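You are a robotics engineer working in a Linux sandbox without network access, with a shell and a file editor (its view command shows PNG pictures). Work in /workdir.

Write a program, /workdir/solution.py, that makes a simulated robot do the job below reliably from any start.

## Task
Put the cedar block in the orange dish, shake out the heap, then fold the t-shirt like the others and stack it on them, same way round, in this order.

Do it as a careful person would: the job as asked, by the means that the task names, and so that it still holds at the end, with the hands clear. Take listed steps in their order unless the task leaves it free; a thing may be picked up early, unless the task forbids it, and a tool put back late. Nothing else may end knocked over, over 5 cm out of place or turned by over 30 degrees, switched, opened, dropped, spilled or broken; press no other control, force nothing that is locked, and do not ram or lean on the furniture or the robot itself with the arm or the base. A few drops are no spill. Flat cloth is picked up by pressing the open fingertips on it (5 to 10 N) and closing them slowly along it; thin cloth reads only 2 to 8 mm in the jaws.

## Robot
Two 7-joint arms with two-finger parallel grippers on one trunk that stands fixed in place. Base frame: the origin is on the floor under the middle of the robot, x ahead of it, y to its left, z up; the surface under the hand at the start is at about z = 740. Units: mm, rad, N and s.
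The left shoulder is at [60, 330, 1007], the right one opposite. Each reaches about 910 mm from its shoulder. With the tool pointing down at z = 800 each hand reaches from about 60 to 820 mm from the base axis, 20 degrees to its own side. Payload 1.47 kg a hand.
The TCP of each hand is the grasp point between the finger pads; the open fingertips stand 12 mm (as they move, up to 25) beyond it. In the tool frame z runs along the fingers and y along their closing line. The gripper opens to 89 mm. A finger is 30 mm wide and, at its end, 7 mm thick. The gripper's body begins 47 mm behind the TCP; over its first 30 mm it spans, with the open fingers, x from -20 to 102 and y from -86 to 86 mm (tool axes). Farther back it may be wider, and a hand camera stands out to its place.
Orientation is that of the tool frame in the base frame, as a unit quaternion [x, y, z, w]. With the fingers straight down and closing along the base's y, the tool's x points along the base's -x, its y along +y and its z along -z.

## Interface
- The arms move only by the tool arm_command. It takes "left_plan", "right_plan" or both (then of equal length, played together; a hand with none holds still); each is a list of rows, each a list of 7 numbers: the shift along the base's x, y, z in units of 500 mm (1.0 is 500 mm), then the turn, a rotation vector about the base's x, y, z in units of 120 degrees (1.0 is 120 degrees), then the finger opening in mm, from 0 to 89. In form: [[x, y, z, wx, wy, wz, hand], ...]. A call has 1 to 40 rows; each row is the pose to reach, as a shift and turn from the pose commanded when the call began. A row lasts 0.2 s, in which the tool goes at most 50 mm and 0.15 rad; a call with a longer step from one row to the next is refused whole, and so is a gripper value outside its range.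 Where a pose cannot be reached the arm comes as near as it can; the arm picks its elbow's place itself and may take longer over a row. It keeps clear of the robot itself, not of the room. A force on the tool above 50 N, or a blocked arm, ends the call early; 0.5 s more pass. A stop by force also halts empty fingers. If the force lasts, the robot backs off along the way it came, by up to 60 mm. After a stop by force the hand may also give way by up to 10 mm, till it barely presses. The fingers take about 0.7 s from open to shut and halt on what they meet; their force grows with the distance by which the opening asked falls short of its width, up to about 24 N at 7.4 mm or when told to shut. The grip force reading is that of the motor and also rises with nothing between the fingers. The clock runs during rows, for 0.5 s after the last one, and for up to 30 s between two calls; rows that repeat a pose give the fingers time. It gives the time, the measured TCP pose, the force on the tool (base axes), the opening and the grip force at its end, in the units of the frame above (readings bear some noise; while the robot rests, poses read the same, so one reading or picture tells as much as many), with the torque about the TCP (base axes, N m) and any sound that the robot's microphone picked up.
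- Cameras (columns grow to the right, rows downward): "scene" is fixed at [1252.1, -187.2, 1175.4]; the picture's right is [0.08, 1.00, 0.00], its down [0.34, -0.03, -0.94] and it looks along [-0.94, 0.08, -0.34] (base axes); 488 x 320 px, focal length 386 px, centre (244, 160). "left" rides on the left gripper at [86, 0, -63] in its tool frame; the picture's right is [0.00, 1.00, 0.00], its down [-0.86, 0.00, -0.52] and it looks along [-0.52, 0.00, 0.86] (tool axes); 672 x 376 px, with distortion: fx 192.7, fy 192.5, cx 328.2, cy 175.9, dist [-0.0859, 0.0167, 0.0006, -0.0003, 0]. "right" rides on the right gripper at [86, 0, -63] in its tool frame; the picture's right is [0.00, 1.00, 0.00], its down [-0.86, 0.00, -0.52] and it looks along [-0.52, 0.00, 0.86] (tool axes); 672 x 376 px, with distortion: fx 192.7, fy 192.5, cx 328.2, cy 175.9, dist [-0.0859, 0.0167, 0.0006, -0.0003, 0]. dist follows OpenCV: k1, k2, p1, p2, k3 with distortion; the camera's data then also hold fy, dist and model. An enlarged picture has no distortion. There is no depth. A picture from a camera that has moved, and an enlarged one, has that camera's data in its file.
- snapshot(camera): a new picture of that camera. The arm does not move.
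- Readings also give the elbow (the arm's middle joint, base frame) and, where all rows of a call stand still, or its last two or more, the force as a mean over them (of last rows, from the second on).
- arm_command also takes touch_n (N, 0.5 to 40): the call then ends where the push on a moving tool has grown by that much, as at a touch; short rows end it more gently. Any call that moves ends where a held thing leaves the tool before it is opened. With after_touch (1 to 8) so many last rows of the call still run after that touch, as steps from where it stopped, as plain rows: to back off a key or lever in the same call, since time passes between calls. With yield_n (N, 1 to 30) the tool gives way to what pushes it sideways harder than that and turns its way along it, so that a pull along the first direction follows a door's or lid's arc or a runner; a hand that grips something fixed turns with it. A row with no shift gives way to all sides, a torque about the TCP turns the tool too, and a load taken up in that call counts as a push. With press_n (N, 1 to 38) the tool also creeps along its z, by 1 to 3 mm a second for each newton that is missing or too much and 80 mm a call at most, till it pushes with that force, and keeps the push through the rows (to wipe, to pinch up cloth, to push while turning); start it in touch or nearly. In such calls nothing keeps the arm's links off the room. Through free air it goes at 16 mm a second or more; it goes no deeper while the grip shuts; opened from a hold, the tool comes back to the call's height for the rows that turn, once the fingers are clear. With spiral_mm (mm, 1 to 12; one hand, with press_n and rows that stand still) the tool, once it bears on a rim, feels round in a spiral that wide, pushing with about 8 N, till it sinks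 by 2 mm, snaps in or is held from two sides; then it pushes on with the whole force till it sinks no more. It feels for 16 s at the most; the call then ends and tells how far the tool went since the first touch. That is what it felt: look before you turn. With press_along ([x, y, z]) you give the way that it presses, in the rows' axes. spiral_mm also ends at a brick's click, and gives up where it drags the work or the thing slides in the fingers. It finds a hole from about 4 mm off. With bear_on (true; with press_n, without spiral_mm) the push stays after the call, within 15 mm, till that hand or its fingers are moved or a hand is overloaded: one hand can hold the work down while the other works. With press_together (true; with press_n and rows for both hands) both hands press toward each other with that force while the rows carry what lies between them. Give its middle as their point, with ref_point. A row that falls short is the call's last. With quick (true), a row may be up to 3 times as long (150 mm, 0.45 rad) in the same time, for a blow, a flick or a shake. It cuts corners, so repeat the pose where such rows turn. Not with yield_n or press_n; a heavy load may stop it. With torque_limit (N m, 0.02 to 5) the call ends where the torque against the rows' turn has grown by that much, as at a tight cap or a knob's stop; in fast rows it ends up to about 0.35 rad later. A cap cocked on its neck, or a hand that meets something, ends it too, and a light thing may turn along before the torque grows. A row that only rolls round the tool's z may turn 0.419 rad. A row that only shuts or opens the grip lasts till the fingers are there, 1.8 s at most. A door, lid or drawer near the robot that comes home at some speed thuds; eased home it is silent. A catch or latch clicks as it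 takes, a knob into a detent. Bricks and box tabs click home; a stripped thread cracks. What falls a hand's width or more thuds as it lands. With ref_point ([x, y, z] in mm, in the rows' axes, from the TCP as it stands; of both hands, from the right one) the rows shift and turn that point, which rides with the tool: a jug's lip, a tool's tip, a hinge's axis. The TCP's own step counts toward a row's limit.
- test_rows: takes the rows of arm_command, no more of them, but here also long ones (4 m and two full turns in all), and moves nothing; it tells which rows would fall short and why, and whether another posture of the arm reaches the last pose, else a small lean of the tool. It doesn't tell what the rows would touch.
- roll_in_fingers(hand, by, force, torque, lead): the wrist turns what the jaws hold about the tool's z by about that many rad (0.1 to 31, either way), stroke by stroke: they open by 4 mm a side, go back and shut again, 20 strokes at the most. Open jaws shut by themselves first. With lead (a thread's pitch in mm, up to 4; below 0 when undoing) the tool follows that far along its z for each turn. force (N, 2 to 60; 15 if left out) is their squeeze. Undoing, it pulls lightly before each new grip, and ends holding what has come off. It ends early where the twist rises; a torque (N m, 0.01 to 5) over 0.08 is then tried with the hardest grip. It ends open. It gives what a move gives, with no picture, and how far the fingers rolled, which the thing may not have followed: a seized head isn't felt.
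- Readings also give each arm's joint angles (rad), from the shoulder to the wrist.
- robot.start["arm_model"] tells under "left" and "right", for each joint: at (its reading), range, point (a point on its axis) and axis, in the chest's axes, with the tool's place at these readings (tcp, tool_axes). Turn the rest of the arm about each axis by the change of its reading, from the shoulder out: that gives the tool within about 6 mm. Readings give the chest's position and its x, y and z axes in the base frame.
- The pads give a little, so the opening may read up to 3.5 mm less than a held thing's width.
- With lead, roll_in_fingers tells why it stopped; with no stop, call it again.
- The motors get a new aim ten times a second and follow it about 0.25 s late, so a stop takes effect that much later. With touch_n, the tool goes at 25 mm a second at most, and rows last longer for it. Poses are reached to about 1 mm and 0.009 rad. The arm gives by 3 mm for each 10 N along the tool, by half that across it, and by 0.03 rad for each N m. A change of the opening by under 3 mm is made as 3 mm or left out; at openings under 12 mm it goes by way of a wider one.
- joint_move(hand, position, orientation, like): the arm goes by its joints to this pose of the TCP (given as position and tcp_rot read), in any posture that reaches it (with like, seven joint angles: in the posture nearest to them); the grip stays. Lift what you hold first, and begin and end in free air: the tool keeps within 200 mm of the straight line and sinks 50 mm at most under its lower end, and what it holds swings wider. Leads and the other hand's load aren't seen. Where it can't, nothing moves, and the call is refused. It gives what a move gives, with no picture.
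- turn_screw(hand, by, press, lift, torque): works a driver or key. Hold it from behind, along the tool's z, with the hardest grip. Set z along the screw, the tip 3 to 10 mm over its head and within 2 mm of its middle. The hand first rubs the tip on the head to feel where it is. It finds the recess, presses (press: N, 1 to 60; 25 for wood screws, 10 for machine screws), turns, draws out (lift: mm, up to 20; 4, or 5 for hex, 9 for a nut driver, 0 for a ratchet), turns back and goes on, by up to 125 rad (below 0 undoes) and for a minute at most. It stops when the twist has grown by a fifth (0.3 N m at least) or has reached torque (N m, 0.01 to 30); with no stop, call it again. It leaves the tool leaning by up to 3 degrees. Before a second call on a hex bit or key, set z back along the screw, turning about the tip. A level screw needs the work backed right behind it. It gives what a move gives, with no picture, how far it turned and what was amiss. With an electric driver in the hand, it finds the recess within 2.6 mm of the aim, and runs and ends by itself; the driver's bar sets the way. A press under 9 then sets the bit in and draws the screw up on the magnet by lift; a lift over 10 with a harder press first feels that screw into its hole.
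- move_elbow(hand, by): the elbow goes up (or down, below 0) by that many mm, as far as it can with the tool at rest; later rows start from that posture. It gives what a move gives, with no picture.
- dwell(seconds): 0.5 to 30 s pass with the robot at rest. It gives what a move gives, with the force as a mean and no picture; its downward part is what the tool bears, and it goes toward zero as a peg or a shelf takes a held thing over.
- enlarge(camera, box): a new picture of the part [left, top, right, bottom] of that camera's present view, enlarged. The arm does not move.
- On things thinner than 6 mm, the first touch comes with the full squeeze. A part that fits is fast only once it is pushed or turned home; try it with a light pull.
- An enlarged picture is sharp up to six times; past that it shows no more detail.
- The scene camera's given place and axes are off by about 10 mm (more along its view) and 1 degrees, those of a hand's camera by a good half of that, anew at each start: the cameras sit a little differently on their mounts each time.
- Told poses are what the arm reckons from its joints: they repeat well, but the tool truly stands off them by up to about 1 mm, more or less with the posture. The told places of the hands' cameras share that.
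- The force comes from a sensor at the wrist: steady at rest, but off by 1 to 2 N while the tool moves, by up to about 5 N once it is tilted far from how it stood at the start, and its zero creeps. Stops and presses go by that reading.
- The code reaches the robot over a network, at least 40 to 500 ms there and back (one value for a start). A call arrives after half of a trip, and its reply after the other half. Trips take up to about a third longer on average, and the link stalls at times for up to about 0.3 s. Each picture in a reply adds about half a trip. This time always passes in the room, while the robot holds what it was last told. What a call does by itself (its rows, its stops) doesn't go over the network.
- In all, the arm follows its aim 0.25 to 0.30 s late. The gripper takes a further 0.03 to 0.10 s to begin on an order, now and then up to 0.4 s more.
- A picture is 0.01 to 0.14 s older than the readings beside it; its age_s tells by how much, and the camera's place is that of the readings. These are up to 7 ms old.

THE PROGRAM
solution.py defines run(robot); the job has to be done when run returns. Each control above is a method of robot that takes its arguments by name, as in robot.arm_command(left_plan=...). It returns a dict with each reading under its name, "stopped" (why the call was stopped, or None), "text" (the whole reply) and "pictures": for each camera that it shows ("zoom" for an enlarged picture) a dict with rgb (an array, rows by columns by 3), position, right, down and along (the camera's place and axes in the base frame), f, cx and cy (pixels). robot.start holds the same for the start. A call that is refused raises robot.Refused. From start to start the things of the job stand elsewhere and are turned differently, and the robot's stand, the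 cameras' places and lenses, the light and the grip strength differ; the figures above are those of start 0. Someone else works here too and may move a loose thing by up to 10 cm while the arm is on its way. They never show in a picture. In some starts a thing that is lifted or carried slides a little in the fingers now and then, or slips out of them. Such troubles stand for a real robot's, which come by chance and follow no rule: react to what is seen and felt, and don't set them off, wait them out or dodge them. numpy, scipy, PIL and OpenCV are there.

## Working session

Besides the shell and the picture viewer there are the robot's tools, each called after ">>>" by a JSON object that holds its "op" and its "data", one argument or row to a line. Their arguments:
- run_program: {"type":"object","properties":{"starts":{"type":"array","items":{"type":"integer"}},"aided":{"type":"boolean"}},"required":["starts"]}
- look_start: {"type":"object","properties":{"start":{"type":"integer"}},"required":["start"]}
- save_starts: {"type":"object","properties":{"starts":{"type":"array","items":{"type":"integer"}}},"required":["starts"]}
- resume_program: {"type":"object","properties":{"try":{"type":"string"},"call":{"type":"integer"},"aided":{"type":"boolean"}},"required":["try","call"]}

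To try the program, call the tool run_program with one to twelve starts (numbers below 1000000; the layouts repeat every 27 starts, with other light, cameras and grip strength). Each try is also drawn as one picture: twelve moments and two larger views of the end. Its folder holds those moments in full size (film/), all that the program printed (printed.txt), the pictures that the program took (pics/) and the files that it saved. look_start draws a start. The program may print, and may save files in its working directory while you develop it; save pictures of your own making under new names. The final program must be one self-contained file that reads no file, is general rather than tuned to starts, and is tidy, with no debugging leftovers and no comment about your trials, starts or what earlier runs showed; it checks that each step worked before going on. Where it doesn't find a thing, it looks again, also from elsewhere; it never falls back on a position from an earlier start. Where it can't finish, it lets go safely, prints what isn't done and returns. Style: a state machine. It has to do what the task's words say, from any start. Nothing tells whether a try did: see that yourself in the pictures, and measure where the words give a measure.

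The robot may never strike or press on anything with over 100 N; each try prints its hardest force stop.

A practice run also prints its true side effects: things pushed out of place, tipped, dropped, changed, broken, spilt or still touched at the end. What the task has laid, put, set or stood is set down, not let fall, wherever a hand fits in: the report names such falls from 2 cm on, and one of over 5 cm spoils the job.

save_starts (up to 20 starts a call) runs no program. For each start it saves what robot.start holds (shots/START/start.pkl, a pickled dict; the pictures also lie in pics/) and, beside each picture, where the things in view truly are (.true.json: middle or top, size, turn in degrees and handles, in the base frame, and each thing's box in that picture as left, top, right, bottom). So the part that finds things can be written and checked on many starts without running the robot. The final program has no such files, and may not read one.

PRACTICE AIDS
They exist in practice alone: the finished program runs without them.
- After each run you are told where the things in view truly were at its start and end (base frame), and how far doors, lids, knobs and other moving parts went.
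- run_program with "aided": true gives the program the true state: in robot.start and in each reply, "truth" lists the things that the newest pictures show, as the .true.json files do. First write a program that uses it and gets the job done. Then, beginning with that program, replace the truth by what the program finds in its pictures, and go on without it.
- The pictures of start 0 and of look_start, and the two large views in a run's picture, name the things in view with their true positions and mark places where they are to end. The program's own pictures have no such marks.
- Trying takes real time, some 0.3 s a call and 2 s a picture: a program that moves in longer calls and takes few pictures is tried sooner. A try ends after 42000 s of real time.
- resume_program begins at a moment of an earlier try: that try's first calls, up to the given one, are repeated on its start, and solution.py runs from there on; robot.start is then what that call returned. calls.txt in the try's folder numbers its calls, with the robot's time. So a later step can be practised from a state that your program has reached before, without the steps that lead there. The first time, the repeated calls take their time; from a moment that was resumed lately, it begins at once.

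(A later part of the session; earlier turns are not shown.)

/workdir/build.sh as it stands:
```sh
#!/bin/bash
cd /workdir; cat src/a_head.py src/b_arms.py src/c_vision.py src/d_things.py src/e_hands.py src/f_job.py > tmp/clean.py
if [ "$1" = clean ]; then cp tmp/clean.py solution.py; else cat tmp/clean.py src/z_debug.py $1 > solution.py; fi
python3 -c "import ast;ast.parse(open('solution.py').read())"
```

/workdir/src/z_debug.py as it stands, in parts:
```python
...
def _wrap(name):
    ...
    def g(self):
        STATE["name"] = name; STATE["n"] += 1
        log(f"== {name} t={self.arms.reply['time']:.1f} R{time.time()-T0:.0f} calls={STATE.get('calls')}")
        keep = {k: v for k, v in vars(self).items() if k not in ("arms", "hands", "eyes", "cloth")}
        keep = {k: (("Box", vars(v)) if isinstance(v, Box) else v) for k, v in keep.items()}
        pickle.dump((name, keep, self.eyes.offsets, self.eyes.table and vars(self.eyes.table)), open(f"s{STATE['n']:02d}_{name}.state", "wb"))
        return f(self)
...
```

```bash
cd /workdir; cat src/c_vision.py; ls runs | tail -15; cat runs/021_start22/log.txt | cut -c1-220 | tail -30
```

```text
# ---------------------------------------------------------------- pictures

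TABLE_TINT = (-0.2, 0.09)


def tints(rgb):
    """Logarithms of red over green, of blue over green and of the brightness."""
    red, green, blue = cv2.split(np.log(cv2.GaussianBlur(rgb.astype(np.float32), (0, 0), 0.8) + 8))
    return red - green, blue - green, np.maximum(red, green)


def without_cast(rgb):
    """The picture with its colours balanced on the table top."""
    warm, cold, light = tints(rgb)
    table = (cold - warm > 0.03) & (warm > -0.45) & (warm < -0.03) & (cold > -0.1) & (light > math.log(70))
    if table.mean() < 0.04:
        return rgb
    gains = np.exp([TABLE_TINT[0] - np.median(warm[table]), 0.0, TABLE_TINT[1] - np.median(cold[table])])
    return np.clip((rgb + 8.0) * gains - 8, 0, 255).astype(np.uint8)


class View:
    """An undistorted picture with the place and the axes of its camera."""

    def __init__(self, hand, picture):
        self.hand, self.rgb = hand, without_cast(picture["rgb"])
        self.focal, self.centre = picture["f"], np.array([picture["cx"], picture["cy"]]) - 0.5
        self.told_place = np.array(picture["position"], float)
        self.told_axes = np.array([picture["right"], picture["down"], picture["along"]], float)
        self.remount(np.zeros(6))

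    def remount(self, offset):
        """Correct the camera by a shift and a turn in its own axes."""
        self.place = self.told_place + offset[:3] @ self.told_axes
        self.axes = Rotation.from_rotvec(offset[3:], degrees=True).as_matrix() @ self.told_axes

    def ground(self, pixels, z=TABLE):
        """Where the rays through the pixels meet the level z."""
        rays = np.c_[(pixels - self.centre) / self.focal, np.ones(len(pixels))] @ self.axes
        return self.place[:2] + rays[:, :2] * ((z - self.place[2]) / np.minimum(rays[:, 2:], -0.05))

    def pixels(self, points, z):
        rays = (np.insert(points, 2, z, axis=-1) - self.place) @ self.axes.T
        return self.centre + self.focal * rays[..., :2] / np.maximum(rays[..., 2:], 1.0)

    def shows_whole(self, outline, z):
        """Whether the outline keeps clear of the picture's frame and of the open fingers."""
        pixels = self.pixels(outline, z)
        above_fingers = pixels[:, 1] < self.centre[1] + 0.19 * self.focal
        return bool(((pixels > 4).all(axis=1) & (pixels[:, 0] < self.rgb.shape[1] - 5) & above_fingers).all())

    def overhead(self, middle, radius, z, scale=1.0):
        """The level z around a place as a map: columns run along x and rows along y."""
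        steps = np.arange(-radius, radius, scale)
        pixels = self.pixels(np.dstack(np.meshgrid(middle[0] + steps, middle[1] + steps)), z)
        rgb = cv2.remap(self.rgb, np.clip(pixels, -9, 9999).astype(np.float32), None, cv2.INTER_LINEAR)
        return Map(rgb, np.asarray(middle) - radius, scale)


class Colours:
    """Masks of the things in a picture, by hue and saturation."""

    def __init__(self, rgb):
        warm, cold, light = tints(rgb)
        hue, strength = np.degrees(np.arctan2(cold, warm)), np.hypot(warm, cold)
        lit = light > math.log(48)
        self.table = lit & (cold - warm > 0.12) & (warm > -0.5) & (warm < -0.04) & (cold > -0.03)
        self.shirt = lit & (warm > 0.08) & (hue > -4) & (hue < 60)
        self.pile = lit & (warm < -0.52) & (abs(cold) < 0.3)
        self.block = lit & (strength > 0.5) & (hue > -42) & (hue < -14)
        self.dish = lit & (strength > 0.6) & (hue > -68) & (hue <= -42)
        self.white = (light > math.log(120)) & (strength < 0.19) & (abs(cold - warm) < 0.22)
        self.yellow = (light > math.log(130)) & (cold < -0.25) & (abs(warm) < -0.6 * cold)


class Map(Colours):
    """A picture redrawn as seen from straight above."""

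    def __init__(self, rgb, origin, scale):
        super().__init__(rgb)
        self.rgb, self.origin, self.scale = rgb, origin, scale

    def points(self, mask):
        return self.origin + self.scale * np.argwhere(mask)[:, ::-1]

    def within(self, outline):
        cells = np.round((outline - self.origin) / self.scale).astype(np.int32)
        return cv2.fillPoly(np.zeros(self.rgb.shape[:2], np.uint8), [cells], 1) > 0

    def patches(self, mask, least_area, gap=3.0, thin=3.0):
        """Outlines of the mask's patches, the largest first, without narrow gaps and thin parts."""
        mask = mask.astype(np.uint8)
        for operation, size in ((cv2.MORPH_CLOSE, gap), (cv2.MORPH_OPEN, thin)):
            mask = cv2.morphologyEx(mask, operation, cv2.getStructuringElement(cv2.MORPH_ELLIPSE, (int(size / self.scale) | 1,) * 2))
        found = [self.origin + self.scale * c[:, 0] for c in cv2.findContours(mask, cv2.RETR_EXTERNAL, cv2.CHAIN_APPROX_NONE)[0]]
        return sorted((c for c in found if area(c) >= least_area), key=area, reverse=True)

    def daisy(self, outline):
        """The middle of the print on a shirt with this outline: a yellow dot among white petals."""
        hull = cv2.convexHull(outline.astype(np.float32))[:, 0]
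        for dot in self.patches(self.yellow, 50, thin=4):
            middle = dot.mean(axis=0)
            if area(dot) < 700 and depth_in(hull, middle) > -10 and (self.white & self.disc(middle, 26)).sum() * self.scale ** 2 > 600:
                return middle
        return None

    def disc(self, middle, radius):
        return self.within(middle + radius * np.array([direction(a) for a in range(0, 360, 15)]))


def area(outline):
    return cv2.contourArea(outline.astype(np.float32))


def depth_in(outline, point):
    """How far the point lies inside the outline; below zero it lies outside."""
    return cv2.pointPolygonTest(outline.astype(np.float32), (float(point[0]), float(point[1])), True)


@dataclass(frozen=True)
class Box:
    """A rectangle on the table; also a frame with u along its axis and v to the left of that."""
    middle: np.ndarray
    axis: np.ndarray
    length: float = 0.0
    width: float = 0.0

    @staticmethod
    def around(points):
        middle, (a, b), angle = cv2.minAreaRect(np.asarray(points, np.float32))
        return Box(np.array(middle), direction(angle if a >= b else angle + 90), max(a, b), min(a, b))

    def world(self, u, v=0.0):
        return self.middle + np.multiply.outer(u, self.axis) + np.multiply.outer(v, left_of(self.axis))

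    def local(self, points):
        return (np.asarray(points) - self.middle) @ np.array([self.axis, left_of(self.axis)]).T

    def corners(self, margin=0.0):
        return self.world(np.array([1, 1, -1, -1]) * (self.length / 2 + margin), np.array([1, -1, -1, 1]) * (self.width / 2 + margin))

    def beyond(self, points):
        """How far the points lie outside the nearest side; below zero they lie inside."""
        return (abs(self.local(points)) - [self.length / 2, self.width / 2]).max(axis=-1)


def table_rim(view):
    """Places on the border of the table top, to a fraction of a pixel."""
    window = np.ones((7, 7), np.uint8)
    mask = cv2.morphologyEx(Colours(view.rgb).table.astype(np.uint8), cv2.MORPH_OPEN, window)
    blue = cv2.GaussianBlur(view.rgb[..., 2].astype(np.float32) - view.rgb[..., 0], (0, 0), 0.9)
    high, low = cv2.dilate(blue, window), cv2.erode(blue, window)
    level = blue - (high + low) / 2
    border = (cv2.morphologyEx(mask, cv2.MORPH_GRADIENT, window[:5, :5]) > 0) & (high - low > 20) & (low > -35)
    found = []
    for step in ((1, 0), (0, 1)):
        beside = np.roll(level, (-step[1], -step[0]), (0, 1))
        rows, columns = np.nonzero((border & (level * beside < 0))[:-1, :-1])
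        part = level[rows, columns] / (level - beside)[rows, columns]
        found.append(np.c_[columns, rows] + np.outer(part, step))
    rim = np.vstack(found)[::2]
    return rim[np.linalg.norm(view.ground(rim) - view.place[:2], axis=1) < 900]


def rough_table(views):
    maps = [view.overhead((550, 0), 1400, TABLE, 8.0) for view in views]
    patches = maps[0].patches(sum(m.table.astype(int) for m in maps) >= 2, 2e5, thin=24)
    if not patches:
        raise GiveUp("the table is not in view")
    return Box.around(patches[0])


def calibrate(views):
    """The offsets of the hand cameras that make the table's edges coincide in all views, and the table."""
    rims, rough = [table_rim(view) for view in views], rough_table(views)
    start = np.array([*np.zeros(12), *rough.middle, heading(rough.axis), rough.length, rough.width])
    spread = np.array([5, 5, 5, 0.5, 0.5, 0.5] * 2 + [200, 200, 20, 200, 200])

    def unpack(x):
        return dict(zip(HANDS, x[:12].reshape(2, 6))), Box(x[12:14], direction(x[14]), x[15], x[16])

    def misses(x, chosen):
        offsets, table = unpack(x)
        for view, rim in zip(views, chosen):
            view.remount(offsets[view.hand])
            points = view.ground(rim)
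            reach = np.hypot(np.linalg.norm(points - view.place[:2], axis=1), view.place[2] - TABLE)
            yield table.beyond(points) * (500 / reach) ** 2

    x = start
    for gate in (30.0, 12.0, 5.0, 2.5):
        chosen = [rim[abs(miss) < gate] for rim, miss in zip(rims, misses(x, rims))]
        x = least_squares(lambda y: np.r_[np.concatenate(list(misses(y, chosen))), 2 * (y - start) / spread],
                          x, x_scale=spread, loss="soft_l1", f_scale=gate / 3, max_nfev=15).x
    offsets, table = unpack(x)
    for view in views:
        view.remount(offsets[view.hand])
    return offsets, table


020_start15
020_start24
020_start8
021_start0
021_start1
021_start13
021_start14
021_start15
021_start19
021_start22
021_start24
021_start25
021_start3
021_start5
021_start9
== survey t=0.0 R0 calls=0
  t=0.9 R3 l[384,514,1052,360,0,0,89] w88.8 F[0,0,0] J[-0.9,-0.4,0.3] r[490,12,1010,0,0,0,89] w88.8 F[0,0,0] J[0.4,0.3,0.3] 
  t=1.9 R6 l[383,514,1052,360,0,0,89] w88.8 F[0,0,0] J[-0.9,-0.4,0.3] r[490,12,1011,0,0,0,89] w88.8 F[0,0,0] J[0.5,0.2,0.2] 
  t=4.9 R15 l[485,350,1142,200,12,0,89] w88.8 F[0,0,0] J[-0.3,-0.3,0.2] r[497,-292,1137,-160,13,0,89] w88.8 F[0,0,0] J[0.2,-0.3,-0.1] 
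  t=5.9 R18 l[498,330,1153,180,14,0,89] w88.8 F[0,0,0] J[-0.2,-0.3,0.2] r[498,-330,1154,-180,14,0,89] w88.8 F[0,0,0] J[0.2,-0.3,-0.1] 
  t=8.6 R31 l[330,268,1114,270,0,14,89] w88.8 F[0,0,0] J[-0.5,-0.7,0.6] r[330,-268,1113,-270,0,-14,89] w88.8 F[0,0,0] J[-0.1,-0.6,0.4] 
  t=10.9 R41 l[427,567,1113,213,11,7,89] w88.8 F[0,0,0] J[-0.3,-0.3,-0.2] r[427,-567,1114,-213,11,-7,89] w88.8 F[0,0,0] J[0.0,-0.4,-0.5] 
  t=12.8 R51 r[320,-539,1130,-200,0,0,89] w88.8 F[0,0,0] J[0.0,-0.5,-0.5] 
  t=15.0 R57 l[466,91,1154,149,12,-7,89] w88.8 F[0,0,0] J[0.1,-0.2,0.4] 
  t=17.7 R66 l[434,91,1013,30,-12,-7,89] w88.8 F[0,1,1] J[0.2,0.0,0.2] 
  t=20.4 R76 l[332,492,1118,182,-1,0,89] w88.8 F[0,0,0] J[-0.5,-0.5,-0.0] 
  t=21.6 R79 l[320,539,1129,200,0,0,89] w88.8 F[0,0,0] J[-0.6,-0.4,-0.1] 
  t=24.6 R89 r[467,-92,1154,-149,12,7,89] w88.8 F[0,0,0] J[0.5,-0.2,0.1] 
  t=27.2 R98 r[434,-91,1014,-30,-12,7,89] w88.8 F[0,0,0] J[0.5,0.0,-0.1] 
  t=31.6 R113 r[261,-10,1053,-180,14,0,89] w88.8 F[0,0,0] J[0.4,-0.6,0.6] 
  view v12_survey right {'own_corners': [[618.0, 635.0, 741.0], [613.0, 708.0, 741.0], [718.0, 758.0, 741.0], [537.0, 663.0, 741.0]], 'neck': [644.0, 797.0, 745.0], 'lies_open': 0.21, 'top_z': 851.0}
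  t=34.4 R122 r[490,0,1015,-180,14,0,89] w88.8 F[0,0,0] J[0.2,0.1,0.6] 
  view v13_survey right {'own_corners': [[618.0, 635.0, 741.0], [613.0, 708.0, 741.0], [718.0, 758.0, 741.0], [537.0, 663.0, 741.0]], 'neck': [644.0, 797.0, 745.0], 'lies_open': 0.21, 'top_z': 851.0}
lane 255.0 330.0
  t=37.8 R135 l[615,468,1215,90,16,4,0] w0.0 F[0,0,0] J[-0.2,0.2,-0.0] r[616,191,1215,-90,33,32,0] w0.0 F[-1,0,0] J[0.3,0.5,0.7] 
  t=41.4 R150 l[284,468,750,90,0,0,0] w0.0 F[0,0,0] J[-0.4,-0.3,-0.1] r[284,192,750,-90,0,0,0] w0.0 F[0,0,0] J[0.6,0.7,0.6] 
  t=43.4 R155 l[236,468,796,90,0,0,22] w22.1 F[0,0,0] J[-0.5,-0.7,-0.2] r[236,192,796,-90,0,-1,22] w22.1 F[0,0,0] J[0.6,0.6,0.7] 
  t=47.0 R166 r[320,-540,1130,-200,0,0,89] w88.8 F[0,0,0] J[-0.4,-0.5,-0.2] 
  t=49.4 R172 l[513,330,1194,180,14,0,89] w88.8 F[0,0,0] J[-0.6,-0.3,0.5] 
== fold_in_half t=49.4 R172 calls=32
```

```bash
cd /workdir; python3 - <<'E'
s=open('src/z_debug.py').read()
s=s.replace('''if k not in ("arms", "hands", "eyes", "cloth")}''','''if k not in ("arms", "hands", "eyes", "cloth") and not callable(v)}''')
open('src/z_debug.py','w').write(s)
E
./build.sh dev/v4.py; echo ok
```

```text
ok
```

>>> {"op": "run_program", "data": {
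  "starts": [22,1,3,13,15,25,5,9,14,24],
  "aided": true
}}

```text
start 22: the program ran to its end; ended at 173 s after 90 calls; force stops 0; side effects: none; picture: runs/022_start22/film.png
truly, at the start (base frame, mm): cedar block middle [336.0, -17.0, 796.0], turned 179.0 degrees; orange dish top [554.0, 0.0, 743.0], turned -81.0 degrees; pink daisy t-shirt middle [617.0, 714.0, 772.0], its own corners (two of the hem, then the upper outer ends) [[618.0, 635.0, 741.0], [613.0, 708.0, 741.0], [718.0, 758.0, 741.0], [537.0, 663.0, 741.0]], the middle of its top edge [644.0, 797.0, 745.0], 21% lying open; orange dish middle [554.0, 0.0, 748.0], turned -81.0 degrees; folded teal t-shirt middle [335.0, -16.0, 776.0], turned -90.0 degrees; folded yellow t-shirt middle [333.0, -13.0, 755.0], turned -92.0 degrees; shirt tray middle [332.0, -13.0, 744.0], turned -91.0 degrees
truly, at the end (base frame, mm): cedar block middle [335.0, -22.0, 797.0], turned -178.0 degrees; orange dish top [554.0, 0.0, 743.0], turned -81.0 degrees; pink daisy t-shirt middle [617.0, 714.0, 772.0], its own corners (two of the hem, then the upper outer ends) [[618.0, 635.0, 741.0], [613.0, 708.0, 741.0], [718.0, 758.0, 741.0], [537.0, 663.0, 741.0]], the middle of its top edge [644.0, 797.0, 745.0], 21% lying open

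start 1: the program ran to its end; ended at 100 s after 59 calls; force stops 0; side effects: none; picture: runs/022_start1/film.png
truly, at the start (base frame, mm): cedar block middle [405.0, -337.0, 796.0], turned -169.0 degrees; orange dish top [618.0, -353.0, 743.0], turned -91.0 degrees; pink daisy t-shirt middle [612.0, 294.0, 772.0], its own corners (two of the hem, then the upper outer ends) [[618.0, 215.0, 741.0], [608.0, 288.0, 741.0], [709.0, 346.0, 741.0], [536.0, 238.0, 741.0]], the middle of its top edge [632.0, 379.0, 745.0], 21% lying open; folded teal t-shirt middle [404.0, -336.0, 776.0], turned -78.0 degrees; folded yellow t-shirt middle [403.0, -327.0, 755.0], turned -81.0 degrees; shirt tray middle [400.0, -334.0, 744.0], turned -79.0 degrees; orange dish middle [618.0, -353.0, 748.0], turned -91.0 degrees
truly, at the end (base frame, mm): cedar block middle [405.0, -337.0, 796.0], turned -169.0 degrees; orange dish top [618.0, -353.0, 743.0], turned -91.0 degrees; pink daisy t-shirt middle [612.0, 294.0, 772.0], its own corners (two of the hem, then the upper outer ends) [[618.0, 215.0, 741.0], [608.0, 288.0, 741.0], [709.0, 346.0, 741.0], [536.0, 238.0, 741.0]], the middle of its top edge [632.0, 379.0, 745.0], 21% lying open; folded teal t-shirt middle [404.0, -336.0, 776.0], turned -78.0 degrees

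start 3: the program ran to its end; ended at 113 s after 57 calls; force stops 0; side effects: none; picture: runs/022_start3/film.png
truly, at the start (base frame, mm): cedar block middle [334.0, -359.0, 796.0], turned 180.0 degrees; orange dish top [564.0, -398.0, 743.0], turned -105.0 degrees; pink daisy t-shirt middle [531.0, 282.0, 772.0], its own corners (two of the hem, then the upper outer ends) [[540.0, 203.0, 741.0], [527.0, 275.0, 741.0], [626.0, 338.0, 741.0], [457.0, 223.0, 741.0]], the middle of its top edge [548.0, 367.0, 745.0], 20% lying open; orange dish middle [564.0, -398.0, 748.0], turned -105.0 degrees; folded teal t-shirt middle [333.0, -358.0, 776.0], turned -89.0 degrees; folded yellow t-shirt middle [332.0, -355.0, 755.0], turned -91.0 degrees; shirt tray middle [330.0, -355.0, 744.0], turned -90.0 degrees
truly, at the end (base frame, mm): cedar block middle [334.0, -359.0, 796.0], turned 180.0 degrees; orange dish top [564.0, -398.0, 743.0], turned -105.0 degrees; pink daisy t-shirt middle [531.0, 282.0, 772.0], its own corners (two of the hem, then the upper outer ends) [[540.0, 203.0, 741.0], [527.0, 275.0, 741.0], [626.0, 338.0, 741.0], [457.0, 223.0, 741.0]], the middle of its top edge [548.0, 367.0, 745.0], 20% lying open; folded teal t-shirt middle [333.0, -358.0, 776.0], turned -89.0 degrees; folded yellow t-shirt middle [332.0, -355.0, 755.0], turned -91.0 degrees

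start 13: the program ran to its end; ended at 132 s after 75 calls; force stops 0; side effects: none; picture: runs/022_start13/film.png
truly, at the start (base frame, mm): cedar block middle [363.0, -434.0, 796.0], turned -175.0 degrees; orange dish top [567.0, -404.0, 743.0], turned -87.0 degrees; pink daisy t-shirt middle [567.0, 263.0, 772.0], its own corners (two of the hem, then the upper outer ends) [[588.0, 186.0, 741.0], [565.0, 255.0, 741.0], [653.0, 332.0, 741.0], [504.0, 193.0, 741.0]], the middle of its top edge [572.0, 349.0, 745.0], 20% lying open; folded teal t-shirt middle [362.0, -433.0, 776.0], turned -83.0 degrees; folded yellow t-shirt middle [362.0, -426.0, 755.0], turned -86.0 degrees; shirt tray middle [359.0, -431.0, 744.0], turned -85.0 degrees; orange dish middle [567.0, -404.0, 748.0], turned -87.0 degrees
truly, at the end (base frame, mm): cedar block middle [363.0, -435.0, 797.0], turned -171.0 degrees; orange dish top [567.0, -404.0, 743.0], turned -87.0 degrees; pink daisy t-shirt middle [567.0, 263.0, 772.0], its own corners (two of the hem, then the upper outer ends) [[588.0, 186.0, 741.0], [565.0, 255.0, 741.0], [653.0, 332.0, 741.0], [504.0, 193.0, 741.0]], the middle of its top edge [572.0, 349.0, 745.0], 20% lying open; folded teal t-shirt middle [361.0, -434.0, 776.0], turned -80.0 degrees; folded yellow t-shirt middle [361.0, -424.0, 755.0], turned -82.0 degrees; shirt tray middle [358.0, -431.0, 744.0], turned -81.0 degrees

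start 15: the program ran to its end; ended at 141 s after 71 calls; force stops 0; side effects: none; picture: runs/022_start15/film.png
truly, at the start (base frame, mm): cedar block middle [400.0, -684.0, 796.0], turned -174.0 degrees; orange dish top [609.0, -653.0, 743.0], turned -93.0 degrees; pink daisy t-shirt middle [679.0, 7.0, 772.0], its own corners (two of the hem, then the upper outer ends) [[680.0, -72.0, 741.0], [675.0, 0.0, 741.0], [779.0, 52.0, 741.0], [600.0, -45.0, 741.0]], the middle of its top edge [705.0, 90.0, 745.0], 20% lying open; folded teal t-shirt middle [399.0, -683.0, 776.0], turned -83.0 degrees; folded yellow t-shirt middle [399.0, -676.0, 755.0], turned -86.0 degrees; shirt tray middle [395.0, -681.0, 744.0], turned -84.0 degrees
truly, at the end (base frame, mm): cedar block middle [398.0, -684.0, 797.0], turned -170.0 degrees; orange dish top [609.0, -653.0, 743.0], turned -93.0 degrees; pink daisy t-shirt middle [679.0, 7.0, 772.0], its own corners (two of the hem, then the upper outer ends) [[680.0, -72.0, 741.0], [675.0, 0.0, 741.0], [779.0, 52.0, 741.0], [600.0, -45.0, 741.0]], the middle of its top edge [705.0, 90.0, 745.0], 20% lying open; folded teal t-shirt middle [396.0, -683.0, 776.0], turned -79.0 degrees; folded yellow t-shirt middle [396.0, -674.0, 755.0], turned -82.0 degrees; shirt tray middle [393.0, -681.0, 744.0], turned -80.0 degrees

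start 25: the program ran to its end; ended at 100 s after 59 calls; force stops 0; side effects: none; picture: runs/022_start25/film.png
truly, at the start (base frame, mm): cedar block middle [347.0, -354.0, 796.0], turned 178.0 degrees; orange dish top [558.0, -420.0, 743.0], turned -81.0 degrees; pink daisy t-shirt middle [649.0, 265.0, 772.0], its own corners (two of the hem, then the upper outer ends) [[661.0, 186.0, 741.0], [646.0, 258.0, 741.0], [742.0, 324.0, 741.0], [577.0, 203.0, 741.0]], the middle of its top edge [663.0, 350.0, 745.0], 20% lying open; folded teal t-shirt middle [346.0, -353.0, 776.0], turned -91.0 degrees; folded yellow t-shirt middle [344.0, -351.0, 755.0], turned -94.0 degrees; shirt tray middle [343.0, -350.0, 744.0], turned -92.0 degrees
truly, at the end (base frame, mm): cedar block middle [347.0, -354.0, 796.0], turned 178.0 degrees; orange dish top [558.0, -420.0, 743.0], turned -81.0 degrees; pink daisy t-shirt middle [649.0, 265.0, 772.0], its own corners (two of the hem, then the upper outer ends) [[661.0, 186.0, 741.0], [646.0, 258.0, 741.0], [742.0, 324.0, 741.0], [577.0, 203.0, 741.0]], the middle of its top edge [663.0, 350.0, 745.0], 20% lying open; folded teal t-shirt middle [346.0, -353.0, 776.0], turned -91.0 degrees; folded yellow t-shirt middle [344.0, -351.0, 755.0], turned -94.0 degrees

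start 5: the program ran to its end; ended at 102 s after 59 calls; force stops 0; side effects: none; picture: runs/022_start5/film.png
truly, at the start (base frame, mm): cedar block middle [350.0, -371.0, 796.0], turned 174.0 degrees; orange dish top [559.0, -321.0, 743.0], turned -89.0 degrees; pink daisy t-shirt middle [547.0, 308.0, 772.0], its own corners (two of the hem, then the upper outer ends) [[545.0, 228.0, 741.0], [543.0, 301.0, 741.0], [649.0, 349.0, 741.0], [466.0, 260.0, 741.0]], the middle of its top edge [577.0, 389.0, 745.0], 21% lying open; folded teal t-shirt middle [349.0, -370.0, 776.0], turned -94.0 degrees; folded yellow t-shirt middle [347.0, -370.0, 755.0], turned -97.0 degrees; shirt tray middle [346.0, -366.0, 744.0], turned -96.0 degrees; orange dish middle [559.0, -321.0, 748.0], turned -89.0 degrees
truly, at the end (base frame, mm): cedar block middle [280.0, -413.0, 796.0], turned 175.0 degrees; orange dish top [559.0, -321.0, 743.0], turned -89.0 degrees; pink daisy t-shirt middle [547.0, 308.0, 772.0], its own corners (two of the hem, then the upper outer ends) [[545.0, 228.0, 741.0], [543.0, 301.0, 741.0], [649.0, 349.0, 741.0], [466.0, 260.0, 741.0]], the middle of its top edge [577.0, 389.0, 745.0], 21% lying open; folded teal t-shirt middle [349.0, -369.0, 776.0], turned -94.0 degrees; folded yellow t-shirt middle [347.0, -370.0, 755.0], turned -97.0 degrees; shirt tray middle [346.0, -366.0, 744.0], turned -96.0 degrees

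start 9: the program ran to its end; ended at 160 s after 76 calls; force stops 0; side effects: none; picture: runs/022_start9/film.png
truly, at the start (base frame, mm): cedar block middle [505.0, -381.0, 796.0], turned -168.0 degrees; orange dish top [723.0, -398.0, 743.0], turned -89.0 degrees; pink daisy t-shirt middle [809.0, 279.0, 772.0], its own corners (two of the hem, then the upper outer ends) [[840.0, 206.0, 741.0], [808.0, 272.0, 741.0], [886.0, 359.0, 741.0], [755.0, 202.0, 741.0]], the middle of its top edge [803.0, 366.0, 745.0], 20% lying open; folded teal t-shirt middle [504.0, -380.0, 776.0], turned -77.0 degrees; folded yellow t-shirt middle [503.0, -371.0, 755.0], turned -80.0 degrees; shirt tray middle [500.0, -377.0, 744.0], turned -78.0 degrees
truly, at the end (base frame, mm): cedar block middle [507.0, -380.0, 797.0], turned -164.0 degrees; orange dish top [723.0, -398.0, 743.0], turned -89.0 degrees; pink daisy t-shirt middle [809.0, 279.0, 772.0], its own corners (two of the hem, then the upper outer ends) [[840.0, 206.0, 741.0], [808.0, 272.0, 741.0], [886.0, 359.0, 741.0], [755.0, 202.0, 741.0]], the middle of its top edge [803.0, 366.0, 745.0], 20% lying open

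start 14: the program ran to its end; ended at 108 s after 61 calls; force stops 0; side effects: none; picture: runs/022_start14/film.png
truly, at the start (base frame, mm): cedar block middle [501.0, -235.0, 796.0], turned -171.0 degrees; orange dish top [718.0, -229.0, 743.0], turned -88.0 degrees; pink daisy t-shirt middle [789.0, 447.0, 772.0], its own corners (two of the hem, then the upper outer ends) [[800.0, 369.0, 741.0], [786.0, 440.0, 741.0], [884.0, 504.0, 741.0], [717.0, 386.0, 741.0]], the middle of its top edge [805.0, 533.0, 745.0], 20% lying open; folded teal t-shirt middle [500.0, -234.0, 776.0], turned -80.0 degrees; folded yellow t-shirt middle [500.0, -224.0, 755.0], turned -83.0 degrees; shirt tray middle [497.0, -231.0, 744.0], turned -81.0 degrees; orange dish middle [718.0, -229.0, 748.0], turned -88.0 degrees
truly, at the end (base frame, mm): cedar block middle [501.0, -235.0, 796.0], turned -171.0 degrees; orange dish top [718.0, -229.0, 743.0], turned -88.0 degrees; pink daisy t-shirt middle [789.0, 447.0, 772.0], its own corners (two of the hem, then the upper outer ends) [[800.0, 369.0, 741.0], [786.0, 440.0, 741.0], [884.0, 504.0, 741.0], [717.0, 386.0, 741.0]], the middle of its top edge [805.0, 533.0, 745.0], 20% lying open

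start 24: the program ran to its end; ended at 145 s after 70 calls; force stops 0; side effects: none; picture: runs/022_start24/film.png
truly, at the start (base frame, mm): cedar block middle [442.0, -739.0, 796.0], turned 176.0 degrees; orange dish top [664.0, -684.0, 743.0], turned -83.0 degrees; pink daisy t-shirt middle [713.0, -45.0, 772.0], its own corners (two of the hem, then the upper outer ends) [[705.0, -123.0, 741.0], [709.0, -51.0, 741.0], [818.0, -11.0, 741.0], [629.0, -87.0, 741.0]], the middle of its top edge [749.0, 35.0, 745.0], 21% lying open; folded teal t-shirt middle [441.0, -738.0, 776.0], turned -93.0 degrees; folded yellow t-shirt middle [439.0, -737.0, 755.0], turned -95.0 degrees
truly, at the end (base frame, mm): cedar block middle [439.0, -741.0, 797.0], turned -180.0 degrees; orange dish top [664.0, -684.0, 743.0], turned -83.0 degrees; pink daisy t-shirt middle [713.0, -45.0, 772.0], its own corners (two of the hem, then the upper outer ends) [[705.0, -123.0, 741.0], [709.0, -51.0, 741.0], [818.0, -11.0, 741.0], [629.0, -87.0, 741.0]], the middle of its top edge [749.0, 35.0, 745.0], 21% lying open; folded teal t-shirt middle [438.0, -739.0, 776.0], turned -88.0 degrees
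```

```bash
cd /workdir; for s in 22 1 3; do echo "#### $s"; sed -n '/^lane/,$p' runs/022_start$s/log.txt | grep -v "  view" | cut -c1-200; cat runs/022_start$s/printed.txt; done
```

```text
#### 22
lane 255.0 330.0
  t=38.5 R147 l[614,468,1215,90,16,4,0] w0.0 F[0,0,0] J[-0.2,0.2,-0.0] r[614,192,1216,-90,33,31,0] w0.0 F[-1,0,0] J[0.3,0.5,0.7] 
  t=43.0 R160 l[284,468,751,90,0,0,0] w0.0 F[0,1,0] J[-0.4,-0.3,-0.1] r[286,192,749,-90,0,0,0] w0.0 F[0,0,0] J[0.6,0.7,0.6] 
  t=44.8 R167 l[236,467,796,90,0,0,22] w22.1 F[0,0,0] J[-0.5,-0.7,-0.2] r[238,191,796,-90,0,0,22] w22.1 F[0,0,-1] J[0.6,0.6,0.7] 
  t=47.6 R178 r[320,-540,1130,-200,0,0,89] w88.8 F[0,0,0] J[-0.4,-0.4,-0.2] 
  t=50.8 R189 l[512,330,1194,180,14,0,89] w88.8 F[0,0,0] J[-0.6,-0.3,0.5] 
== fold_in_half t=50.8 R189 calls=32
  t=54.5 R204 l[264,399,900,270,0,0,40] w40.3 F[0,0,0] J[-0.8,-1.1,0.5] r[263,262,901,-270,0,0,40] w40.3 F[0,0,0] J[-1.1,-1.1,1.8] 
  t=56.2 R209 l[263,399,783,270,0,0,40] w40.0 F[0,0,0] J[-0.7,-0.7,0.6] r[263,261,782,-270,0,0,40] w40.3 F[0,0,0] J[-1.1,-1.2,1.9] 
  t=57.9 R213 l[264,399,742,270,0,0,40] w40.0 F[0,1,0] J[-0.5,-0.4,0.3] r[265,261,743,-270,0,0,40] w40.3 F[0,0,0] J[-1.1,-1.2,1.9] 
  t=62.1 R229 l[263,399,739,270,0,0,0] w0.0 F[-2,0,7] J[-0.5,-0.4,0.3] r[264,262,739,-270,0,0,0] w0.0 F[-1,0,7] J[-1.1,-1.3,1.9] 
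  t=67.0 R250 l[648,401,765,270,0,0,0] w0.0 F[0,0,0] J[-0.4,0.7,0.3] r[647,261,762,-270,24,24,0] w0.0 F[0,0,0] J[-1.9,-1.5,2.0] 
  t=69.8 R261 l[695,400,810,270,0,0,22] w22.1 F[0,1,0] J[-0.3,0.7,0.3] r[695,261,807,-270,30,29,22] w22.1 F[-1,0,0] J[-2.0,-1.5,2.0] 
  t=71.0 R266 l[695,470,880,270,0,0,22] w22.1 F[0,1,0] J[-0.4,0.7,0.3] r[695,190,876,-270,30,30,22] w22.1 F[0,0,0] J[-1.8,-1.2,2.0] 
== line_up t=71.0 R266 calls=39
  t=73.4 R274 l[320,539,1130,200,0,0,89] w88.8 F[0,0,0] J[-0.8,-0.4,0.1] 
  t=74.6 R276 r[696,190,951,-270,30,30,22] w22.1 F[-1,0,0] J[-1.9,-1.1,1.9] 
  t=76.9 R283 r[270,-14,1054,-180,14,0,89] w88.8 F[0,0,0] J[-0.3,-1.0,0.9] 
  t=79.4 R293 r[320,-541,1129,-200,0,0,89] w88.8 F[0,0,0] J[-0.6,-0.4,-0.1] 
  t=81.3 R300 l[512,330,1084,180,14,0,89] w88.8 F[0,0,0] J[-0.6,-0.4,0.5] 
  packet [575. 330.] 0.0 224 186 out 1
  t=84.3 R310 l[334,135,901,270,0,0,89] w88.8 F[0,0,0] J[-0.6,-0.9,1.0] 
  t=85.7 R316 l[333,135,749,270,0,0,89] w88.8 F[0,0,0] J[-0.9,-0.7,1.6] 
  t=87.6 R322 l[334,136,727,270,0,0,89] w88.8 F[0,1,2] J[-1.0,-0.7,1.7] stopped in row 6 (left hand): the force on the tool changed by as much as w
  t=90.2 R337 l[334,28,730,270,0,0,89] w88.8 F[0,2,0] J[-1.0,-0.8,1.9] 
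  t=92.0 R346 l[334,43,891,270,1,0,89] w88.8 F[0,0,0] J[-0.6,-0.8,1.3] 
== line_up t=92.0 R346 calls=51
  t=93.0 R349 l[334,43,950,270,0,0,89] w88.8 F[0,0,0] J[-0.6,-0.8,1.1] 
  t=95.1 R356 l[334,43,950,270,0,0,89] w88.8 F[0,0,0] J[0.5,-0.3,0.3] r[320,-540,1130,-200,0,0,89] w88.8 F[0,0,0] J[-0.6,-0.4,-0.1] 
  t=97.4 R362 l[320,540,1130,200,0,0,89] w88.8 F[0,0,0] J[0.6,-0.8,-0.7] 
  t=99.6 R370 r[271,-101,1053,-180,14,0,89] w88.8 F[0,0,0] J[-0.3,-1.1,0.7] 
  t=102.0 R379 r[319,-540,1129,-200,0,0,89] w88.8 F[0,0,0] J[-0.7,-0.4,0.0] 
  t=103.9 R385 l[513,329,1084,180,14,0,89] w88.8 F[1,0,-1] J[1.0,-0.5,-0.8] 
  packet [575. 330.] 0.0 224 186 out 1
  t=106.1 R391 l[575,331,899,270,0,0,89] w88.8 F[1,1,0] J[0.8,0.3,-0.9] 
  t=106.9 R393 l[576,330,882,270,0,0,89] w88.8 F[0,0,0] J[0.8,0.3,-0.9] 
  t=112.1 R409 l[384,190,881,117,0,0,89] w88.8 F[0,0,0] J[1.1,-0.4,-0.7] 
  t=113.8 R415 l[351,166,881,90,0,0,89] w88.8 F[0,1,0] J[1.2,-0.5,-0.7] 
== line_up t=113.8 R415 calls=62
  t=116.5 R425 l[320,540,1130,200,0,0,89] w88.8 F[0,0,0] J[0.4,-0.7,-0.7] 
  t=118.7 R431 r[274,-98,1053,-180,14,0,89] w88.8 F[0,0,0] J[-0.4,-1.2,0.7] 
  t=121.9 R443 r[320,-540,1131,-200,0,0,89] w88.8 F[0,0,0] J[-0.8,-0.4,0.1] 
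  t=123.9 R449 l[288,166,1083,180,14,0,89] w88.8 F[1,1,-1] J[0.6,-0.8,0.1] 
  packet [350. 165.] 174.2 224 186 out 2
== stack t=123.9 R449 calls=67
  t=127.5 R461 l[470,217,900,264,-35,4,37] w36.4 F[-1,1,1] J[0.3,0.4,-0.1] r[456,89,900,-276,-34,5,37] w36.7 F[0,0,-1] J[0.2,1.0,0.8] 
  t=128.9 R467 l[469,218,763,264,-35,4,37] w36.4 F[0,1,2] J[0.3,0.6,-0.1] r[456,91,764,-276,-35,4,37] w36.7 F[0,0,0] J[0.3,1.2,0.7] 
  t=130.4 R472 l[469,217,754,264,-35,4,37] w36.4 F[-1,1,1] J[0.3,0.7,-0.1] r[456,90,754,-276,-34,3,37] w36.7 F[-1,0,1] J[0.3,1.2,0.7] stopped in row 5 (right hand): the force on the tool changed by as
  t=132.9 R481 l[444,220,745,264,-35,4,0] w0.0 F[-1,1,1] J[0.3,0.6,-0.1] r[431,92,746,-276,-35,3,0] w0.0 F[0,0,-1] J[0.2,1.1,0.7] 
  t=137.3 R501 l[449,-27,1019,273,0,0,0] w0.0 F[0,1,0] J[0.4,0.2,0.3] r[455,-162,1019,-267,0,0,0] w0.0 F[0,0,0] J[-0.2,-0.2,0.5] 
  t=141.0 R517 l[235,-36,799,273,2,0,0] w0.0 F[0,0,0] J[0.6,0.0,0.5] r[241,-170,798,-267,2,0,0] w0.0 F[0,0,0] J[0.2,-0.7,0.6] 
  t=143.8 R525 l[197,-39,858,273,2,0,32] w31.9 F[0,0,0] J[0.7,-0.2,0.5] r[203,-172,859,-267,2,0,32] w31.9 F[0,0,0] J[0.3,-1.1,0.5] 
  t=145.0 R530 l[195,31,928,273,2,0,32] w31.9 F[0,0,0] J[0.7,-0.5,0.4] r[206,-242,929,-267,2,0,32] w31.9 F[0,0,0] J[0.2,-1.3,0.2] 
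== tidy t=145.0 R530 calls=75
  t=148.2 R541 l[320,540,1131,200,0,0,89] w88.5 F[0,0,0] J[0.7,-0.8,-0.8] 
  t=150.6 R549 r[275,-99,1054,-180,14,0,89] w88.8 F[0,0,0] J[0.6,-0.7,0.3] 
  packet [352. -99.] 2.5 225 186 out 2
  t=152.2 R554 r[271,-102,900,-178,0,0,70] w70.3 F[0,0,0] J[0.6,-0.5,0.2] 
  t=153.3 R557 r[271,-103,834,-177,0,0,70] w70.3 F[0,0,0] J[0.6,-0.4,0.2] 
  t=154.3 R561 r[272,-102,789,-178,0,0,70] w70.3 F[0,0,0] J[0.6,-0.2,0.2] 
  t=155.3 R563 r[268,-103,787,-177,0,0,70] w70.3 F[0,0,0] J[0.6,-0.2,0.3] 
  t=156.3 R567 r[268,-103,841,-177,0,0,70] w70.3 F[0,0,0] J[0.6,-0.4,0.2] 
== tidy t=156.3 R567 calls=82
  t=158.0 R574 r[275,-99,1055,-180,14,0,89] w88.5 F[0,0,0] J[0.6,-0.7,0.3] 
  packet [337. -99.] 2.5 225 186 out 2
== return_tray t=158.0 R574 calls=83
  t=160.2 R581 r[343,-250,899,-267,0,0,89] w88.5 F[0,0,0] J[0.0,-0.6,0.2] 
  t=161.6 R585 r[343,-248,750,-267,0,0,89] w88.5 F[0,0,0] J[-0.0,-0.1,0.3] 
  t=163.6 R594 r[344,-250,728,-268,0,0,89] w88.8 F[0,0,1] J[-0.0,-0.0,0.3] stopped in row 7 (right hand): the force on the tool changed by as much as 
  t=166.2 R610 r[342,-142,731,-268,0,0,89] w88.5 F[0,-1,-1] J[0.1,0.1,0.5] 
  t=168.0 R617 r[343,-157,892,-268,0,0,89] w88.5 F[0,0,0] J[0.1,-0.5,0.4] 
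  t=170.2 R623 r[274,-15,1054,-180,14,0,89] w88.5 F[0,0,0] J[0.5,-0.5,0.5] 
== return_tray t=170.2 R623 calls=89
  t=173.2 R633 r[321,-540,1130,-200,0,0,89] w88.5 F[0,0,0] J[0.3,-0.6,-0.6] 
#### 1
lane 255.0 70.0
== line_up t=35.7 R132 calls=27
  t=37.7 R139 r[343,-336,1055,-180,15,0,89] w88.8 F[0,0,0] J[-0.1,-0.9,0.0] 
  t=39.7 R147 r[320,-540,1130,-200,0,0,89] w88.8 F[0,0,0] J[-0.2,-0.5,-0.3] 
  t=42.0 R154 l[512,69,1084,180,14,0,89] w88.8 F[0,0,0] J[0.1,-0.0,0.5] 
  packet [575.  70.] 0.0 224 186 out 1
  t=45.2 R165 l[576,72,901,270,0,0,89] w88.8 F[0,0,0] J[0.2,0.4,0.3] 
  t=46.1 R168 l[574,70,881,270,0,0,89] w88.8 F[0,0,0] J[0.2,0.4,0.3] 
  t=51.0 R185 l[385,11,881,119,0,0,89] w88.8 F[0,0,0] J[0.1,0.0,0.7] 
  t=52.5 R189 l[351,0,881,90,0,0,89] w88.8 F[0,0,0] J[0.1,-0.0,0.7] 
== line_up t=52.5 R189 calls=35
  t=55.2 R197 l[319,540,1130,200,0,0,89] w88.8 F[0,0,0] J[-0.6,-0.4,-0.0] 
  t=57.0 R203 r[343,-336,1054,-180,14,0,89] w88.8 F[0,0,0] J[-0.1,-0.9,0.0] 
  t=58.9 R211 r[320,-540,1129,-200,0,0,89] w88.8 F[0,1,0] J[-0.2,-0.5,-0.3] 
  t=61.4 R219 l[288,0,1084,180,14,0,89] w88.8 F[0,0,0] J[-0.4,-1.0,0.9] 
  packet [350.   0.] 174.2 224 186 out 2
== stack t=61.4 R219 calls=40
  t=62.5 R223 l[320,1,1084,180,14,0,89] w88.8 F[0,0,0] J[-0.5,-0.9,1.0] 
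  t=65.1 R233 l[320,0,1084,180,14,0,89] w88.8 F[0,0,0] J[1.0,-0.3,0.1] r[320,-540,1130,-200,0,0,89] w88.8 F[0,0,0] J[-0.2,-0.5,-0.3] 
  t=67.6 R241 l[469,53,901,264,-35,3,37] w36.4 F[0,0,0] J[0.6,0.7,-0.2] r[456,-75,899,-276,-35,3,37] w36.4 F[0,0,0] J[0.1,0.6,0.4] 
  t=69.3 R248 l[468,52,762,264,-35,4,37] w36.4 F[0,0,0] J[0.6,0.8,-0.2] r[456,-75,763,-276,-35,4,37] w36.4 F[0,1,0] J[0.1,0.7,0.3] 
  t=70.9 R254 l[469,52,754,265,-35,4,37] w36.4 F[0,0,0] J[0.6,0.8,-0.2] r[457,-75,753,-276,-35,4,37] w36.4 F[0,0,1] J[0.2,0.7,0.3] stopped in row 5 (right hand): the force on the tool changed by as mu
  t=73.5 R263 l[443,55,745,264,-35,3,0] w0.0 F[0,0,0] J[0.6,0.8,-0.2] r[431,-72,745,-276,-35,4,0] w0.0 F[0,1,0] J[0.2,0.7,0.3] 
  t=78.4 R282 l[503,-244,1019,282,11,-14,0] w0.0 F[0,0,0] J[0.9,0.7,-0.1] r[532,-376,1019,-257,0,0,0] w0.0 F[0,0,1] J[0.0,-0.0,-0.1] 
  t=82.3 R293 l[294,-292,798,282,14,3,0] w0.0 F[0,0,-1] J[1.6,0.8,-0.4] r[323,-421,799,-257,14,3,0] w0.0 F[0,0,0] J[-0.2,-0.6,-0.3] 
  t=84.4 R299 l[257,-300,859,282,14,3,32] w32.0 F[0,0,0] J[1.7,0.8,-0.5] r[286,-430,860,-257,14,3,32] w32.0 F[0,0,0] J[-0.3,-1.0,-0.3] 
  t=85.7 R302 l[243,-231,929,282,14,3,32] w32.0 F[0,0,0] J[1.9,0.5,-0.6] r[302,-499,929,-257,14,3,32] w32.0 F[0,0,0] J[-0.3,-0.8,-0.4] 
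== tidy t=85.7 R302 calls=50
  t=88.6 R310 l[319,540,1129,200,0,0,89] w88.8 F[0,0,0] J[1.5,-1.4,-0.6] 
  t=90.7 R317 r[342,-336,1054,-180,14,0,89] w88.8 F[0,0,0] J[0.2,-0.9,-0.2] 
  packet [ 420. -332.] 12.4 225 186 out 2
  t=92.5 R322 r[340,-349,900,-168,0,0,70] w70.0 F[0,0,0] J[0.3,-0.7,-0.3] 
  t=93.6 R325 r[341,-351,835,-168,0,0,70] w70.0 F[0,0,0] J[0.3,-0.5,-0.4] 
  t=94.7 R329 r[341,-349,788,-168,0,0,70] w70.0 F[0,0,0] J[0.3,-0.4,-0.4] 
  t=95.8 R332 r[338,-351,786,-168,0,0,70] w70.0 F[0,0,0] J[0.3,-0.4,-0.4] 
  t=97.0 R336 r[337,-351,841,-168,0,0,70] w70.0 F[0,0,0] J[0.3,-0.6,-0.3] 
== tidy t=97.0 R336 calls=57
  t=98.7 R342 r[343,-336,1054,-180,14,0,89] w88.8 F[0,0,0] J[0.2,-0.9,-0.1] 
  packet [ 405. -336.] 12.4 225 186 out 2
== return_tray t=98.7 R342 calls=58
  t=100.4 R347 r[320,-540,1130,-200,0,0,89] w88.8 F[0,0,0] J[0.1,-0.5,-0.5] 
#### 3
lane 255.0 0.0
== line_up t=43.1 R150 calls=27
  t=46.6 R159 r[272,-357,1053,-180,14,0,89] w89.0 F[0,0,0] J[-0.6,-1.2,0.2] 
  t=49.2 R168 r[320,-540,1130,-200,0,0,89] w89.0 F[0,0,0] J[-0.9,-0.4,0.1] 
  t=51.9 R176 l[513,-1,1084,180,14,0,89] w89.0 F[0,0,0] J[0.2,0.1,0.6] 
  packet [575.  -0.] 0.0 224 186 out 1
  t=54.8 R184 l[320,541,1130,200,0,0,89] w89.0 F[0,0,0] J[-0.2,-0.5,-0.3] 
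  t=57.7 R192 r[575,-1,900,-90,0,0,89] w89.0 F[0,0,0] J[0.0,0.7,0.8] 
  t=58.8 R194 r[575,1,881,-90,0,0,89] w89.0 F[0,0,0] J[0.0,0.7,0.8] 
  t=64.1 R208 r[385,-1,881,-243,0,0,89] w89.0 F[0,0,0] J[0.2,0.1,0.6] 
  t=65.8 R213 r[350,0,881,-270,0,0,89] w89.0 F[0,0,0] J[0.3,-0.0,0.6] 
== line_up t=65.8 R213 calls=36
  t=68.4 R219 r[271,-358,1054,-180,14,0,89] w89.0 F[0,0,0] J[0.5,-1.3,-0.3] 
  t=70.8 R225 r[320,-541,1131,-200,0,0,89] w89.0 F[0,0,0] J[0.4,-0.7,-0.7] 
  t=73.5 R230 l[288,0,1084,180,14,0,89] w89.0 F[0,0,0] J[-0.0,-0.6,0.8] 
  packet [350.   0.] 174.2 224 186 out 2
== stack t=73.5 R230 calls=40
  t=76.2 R237 l[470,53,901,264,-35,4,37] w36.5 F[0,0,0] J[0.0,0.8,0.7] r[456,-75,900,-276,-35,4,37] w36.5 F[0,0,0] J[0.6,0.5,-0.2] 
  t=78.1 R243 l[468,52,762,264,-35,4,37] w36.5 F[0,0,1] J[0.0,0.9,0.7] r[456,-76,762,-276,-35,4,37] w36.5 F[0,0,0] J[0.6,0.7,-0.2] 
  t=79.9 R249 l[469,52,753,264,-35,3,37] w36.5 F[0,1,1] J[0.0,1.0,0.7] r[458,-75,753,-276,-35,4,37] w36.5 F[0,0,1] J[0.6,0.7,-0.2] stopped in row 4 (left hand): the force on the tool changed by as muc
  t=82.6 R258 l[444,55,745,264,-35,4,0] w0.0 F[0,1,0] J[0.0,0.9,0.7] r[430,-73,745,-276,-35,3,0] w0.0 F[0,0,0] J[0.6,0.7,-0.2] 
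  t=87.9 R278 l[446,-287,1019,272,10,-15,0] w0.0 F[0,0,0] J[0.6,0.8,0.9] r[450,-423,1019,-268,0,0,0] w0.0 F[0,0,0] J[0.7,-0.4,-0.8] 
  t=92.0 R291 l[233,-295,799,272,1,0,0] w0.0 F[0,0,0] J[1.1,0.8,0.3] r[237,-427,799,-268,1,0,0] w0.0 F[0,0,0] J[0.1,-1.0,-0.8] 
  t=94.3 R297 l[194,-296,859,272,1,0,32] w32.0 F[0,0,0] J[1.2,0.7,0.2] r[199,-429,860,-268,1,0,32] w32.0 F[0,0,0] J[-0.0,-1.4,-0.6] 
  t=95.6 R300 l[193,-227,929,272,1,0,32] w32.0 F[0,0,0] J[1.1,0.4,0.3] r[201,-499,930,-268,1,0,32] w32.0 F[0,0,0] J[0.0,-1.3,-0.7] 
== tidy t=95.6 R300 calls=48
  t=99.1 R310 l[319,541,1130,200,0,0,89] w89.0 F[0,0,0] J[0.8,-0.9,-0.8] 
  t=101.8 R317 r[271,-359,1055,-180,14,0,89] w88.3 F[0,0,0] J[0.7,-1.3,-0.3] 
  packet [ 348. -358.] 1.8 224 186 out 2
  t=103.8 R324 r[267,-361,899,-178,0,0,70] w70.4 F[0,0,0] J[0.7,-1.3,-0.7] 
  t=105.1 R327 r[269,-360,836,-178,0,0,70] w70.4 F[0,0,0] J[0.6,-1.2,-0.9] 
  t=106.4 R331 r[268,-361,789,-178,0,0,70] w70.4 F[0,0,0] J[0.6,-1.1,-1.0] 
  t=107.8 R334 r[264,-360,787,-178,0,0,70] w70.4 F[0,0,0] J[0.6,-1.1,-1.0] 
  t=109.1 R338 r[265,-361,842,-178,0,0,70] w70.4 F[0,0,0] J[0.6,-1.2,-0.8] 
== tidy t=109.1 R338 calls=55
  t=111.0 R344 r[271,-358,1054,-180,14,0,89] w89.0 F[0,0,0] J[0.7,-1.3,-0.3] 
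  packet [ 333. -359.] 1.8 224 186 out 2
== return_tray t=111.0 R344 calls=56
  t=113.0 R350 r[320,-541,1129,-200,0,0,89] w89.0 F[0,0,0] J[0.8,-0.9,-0.8] 
```

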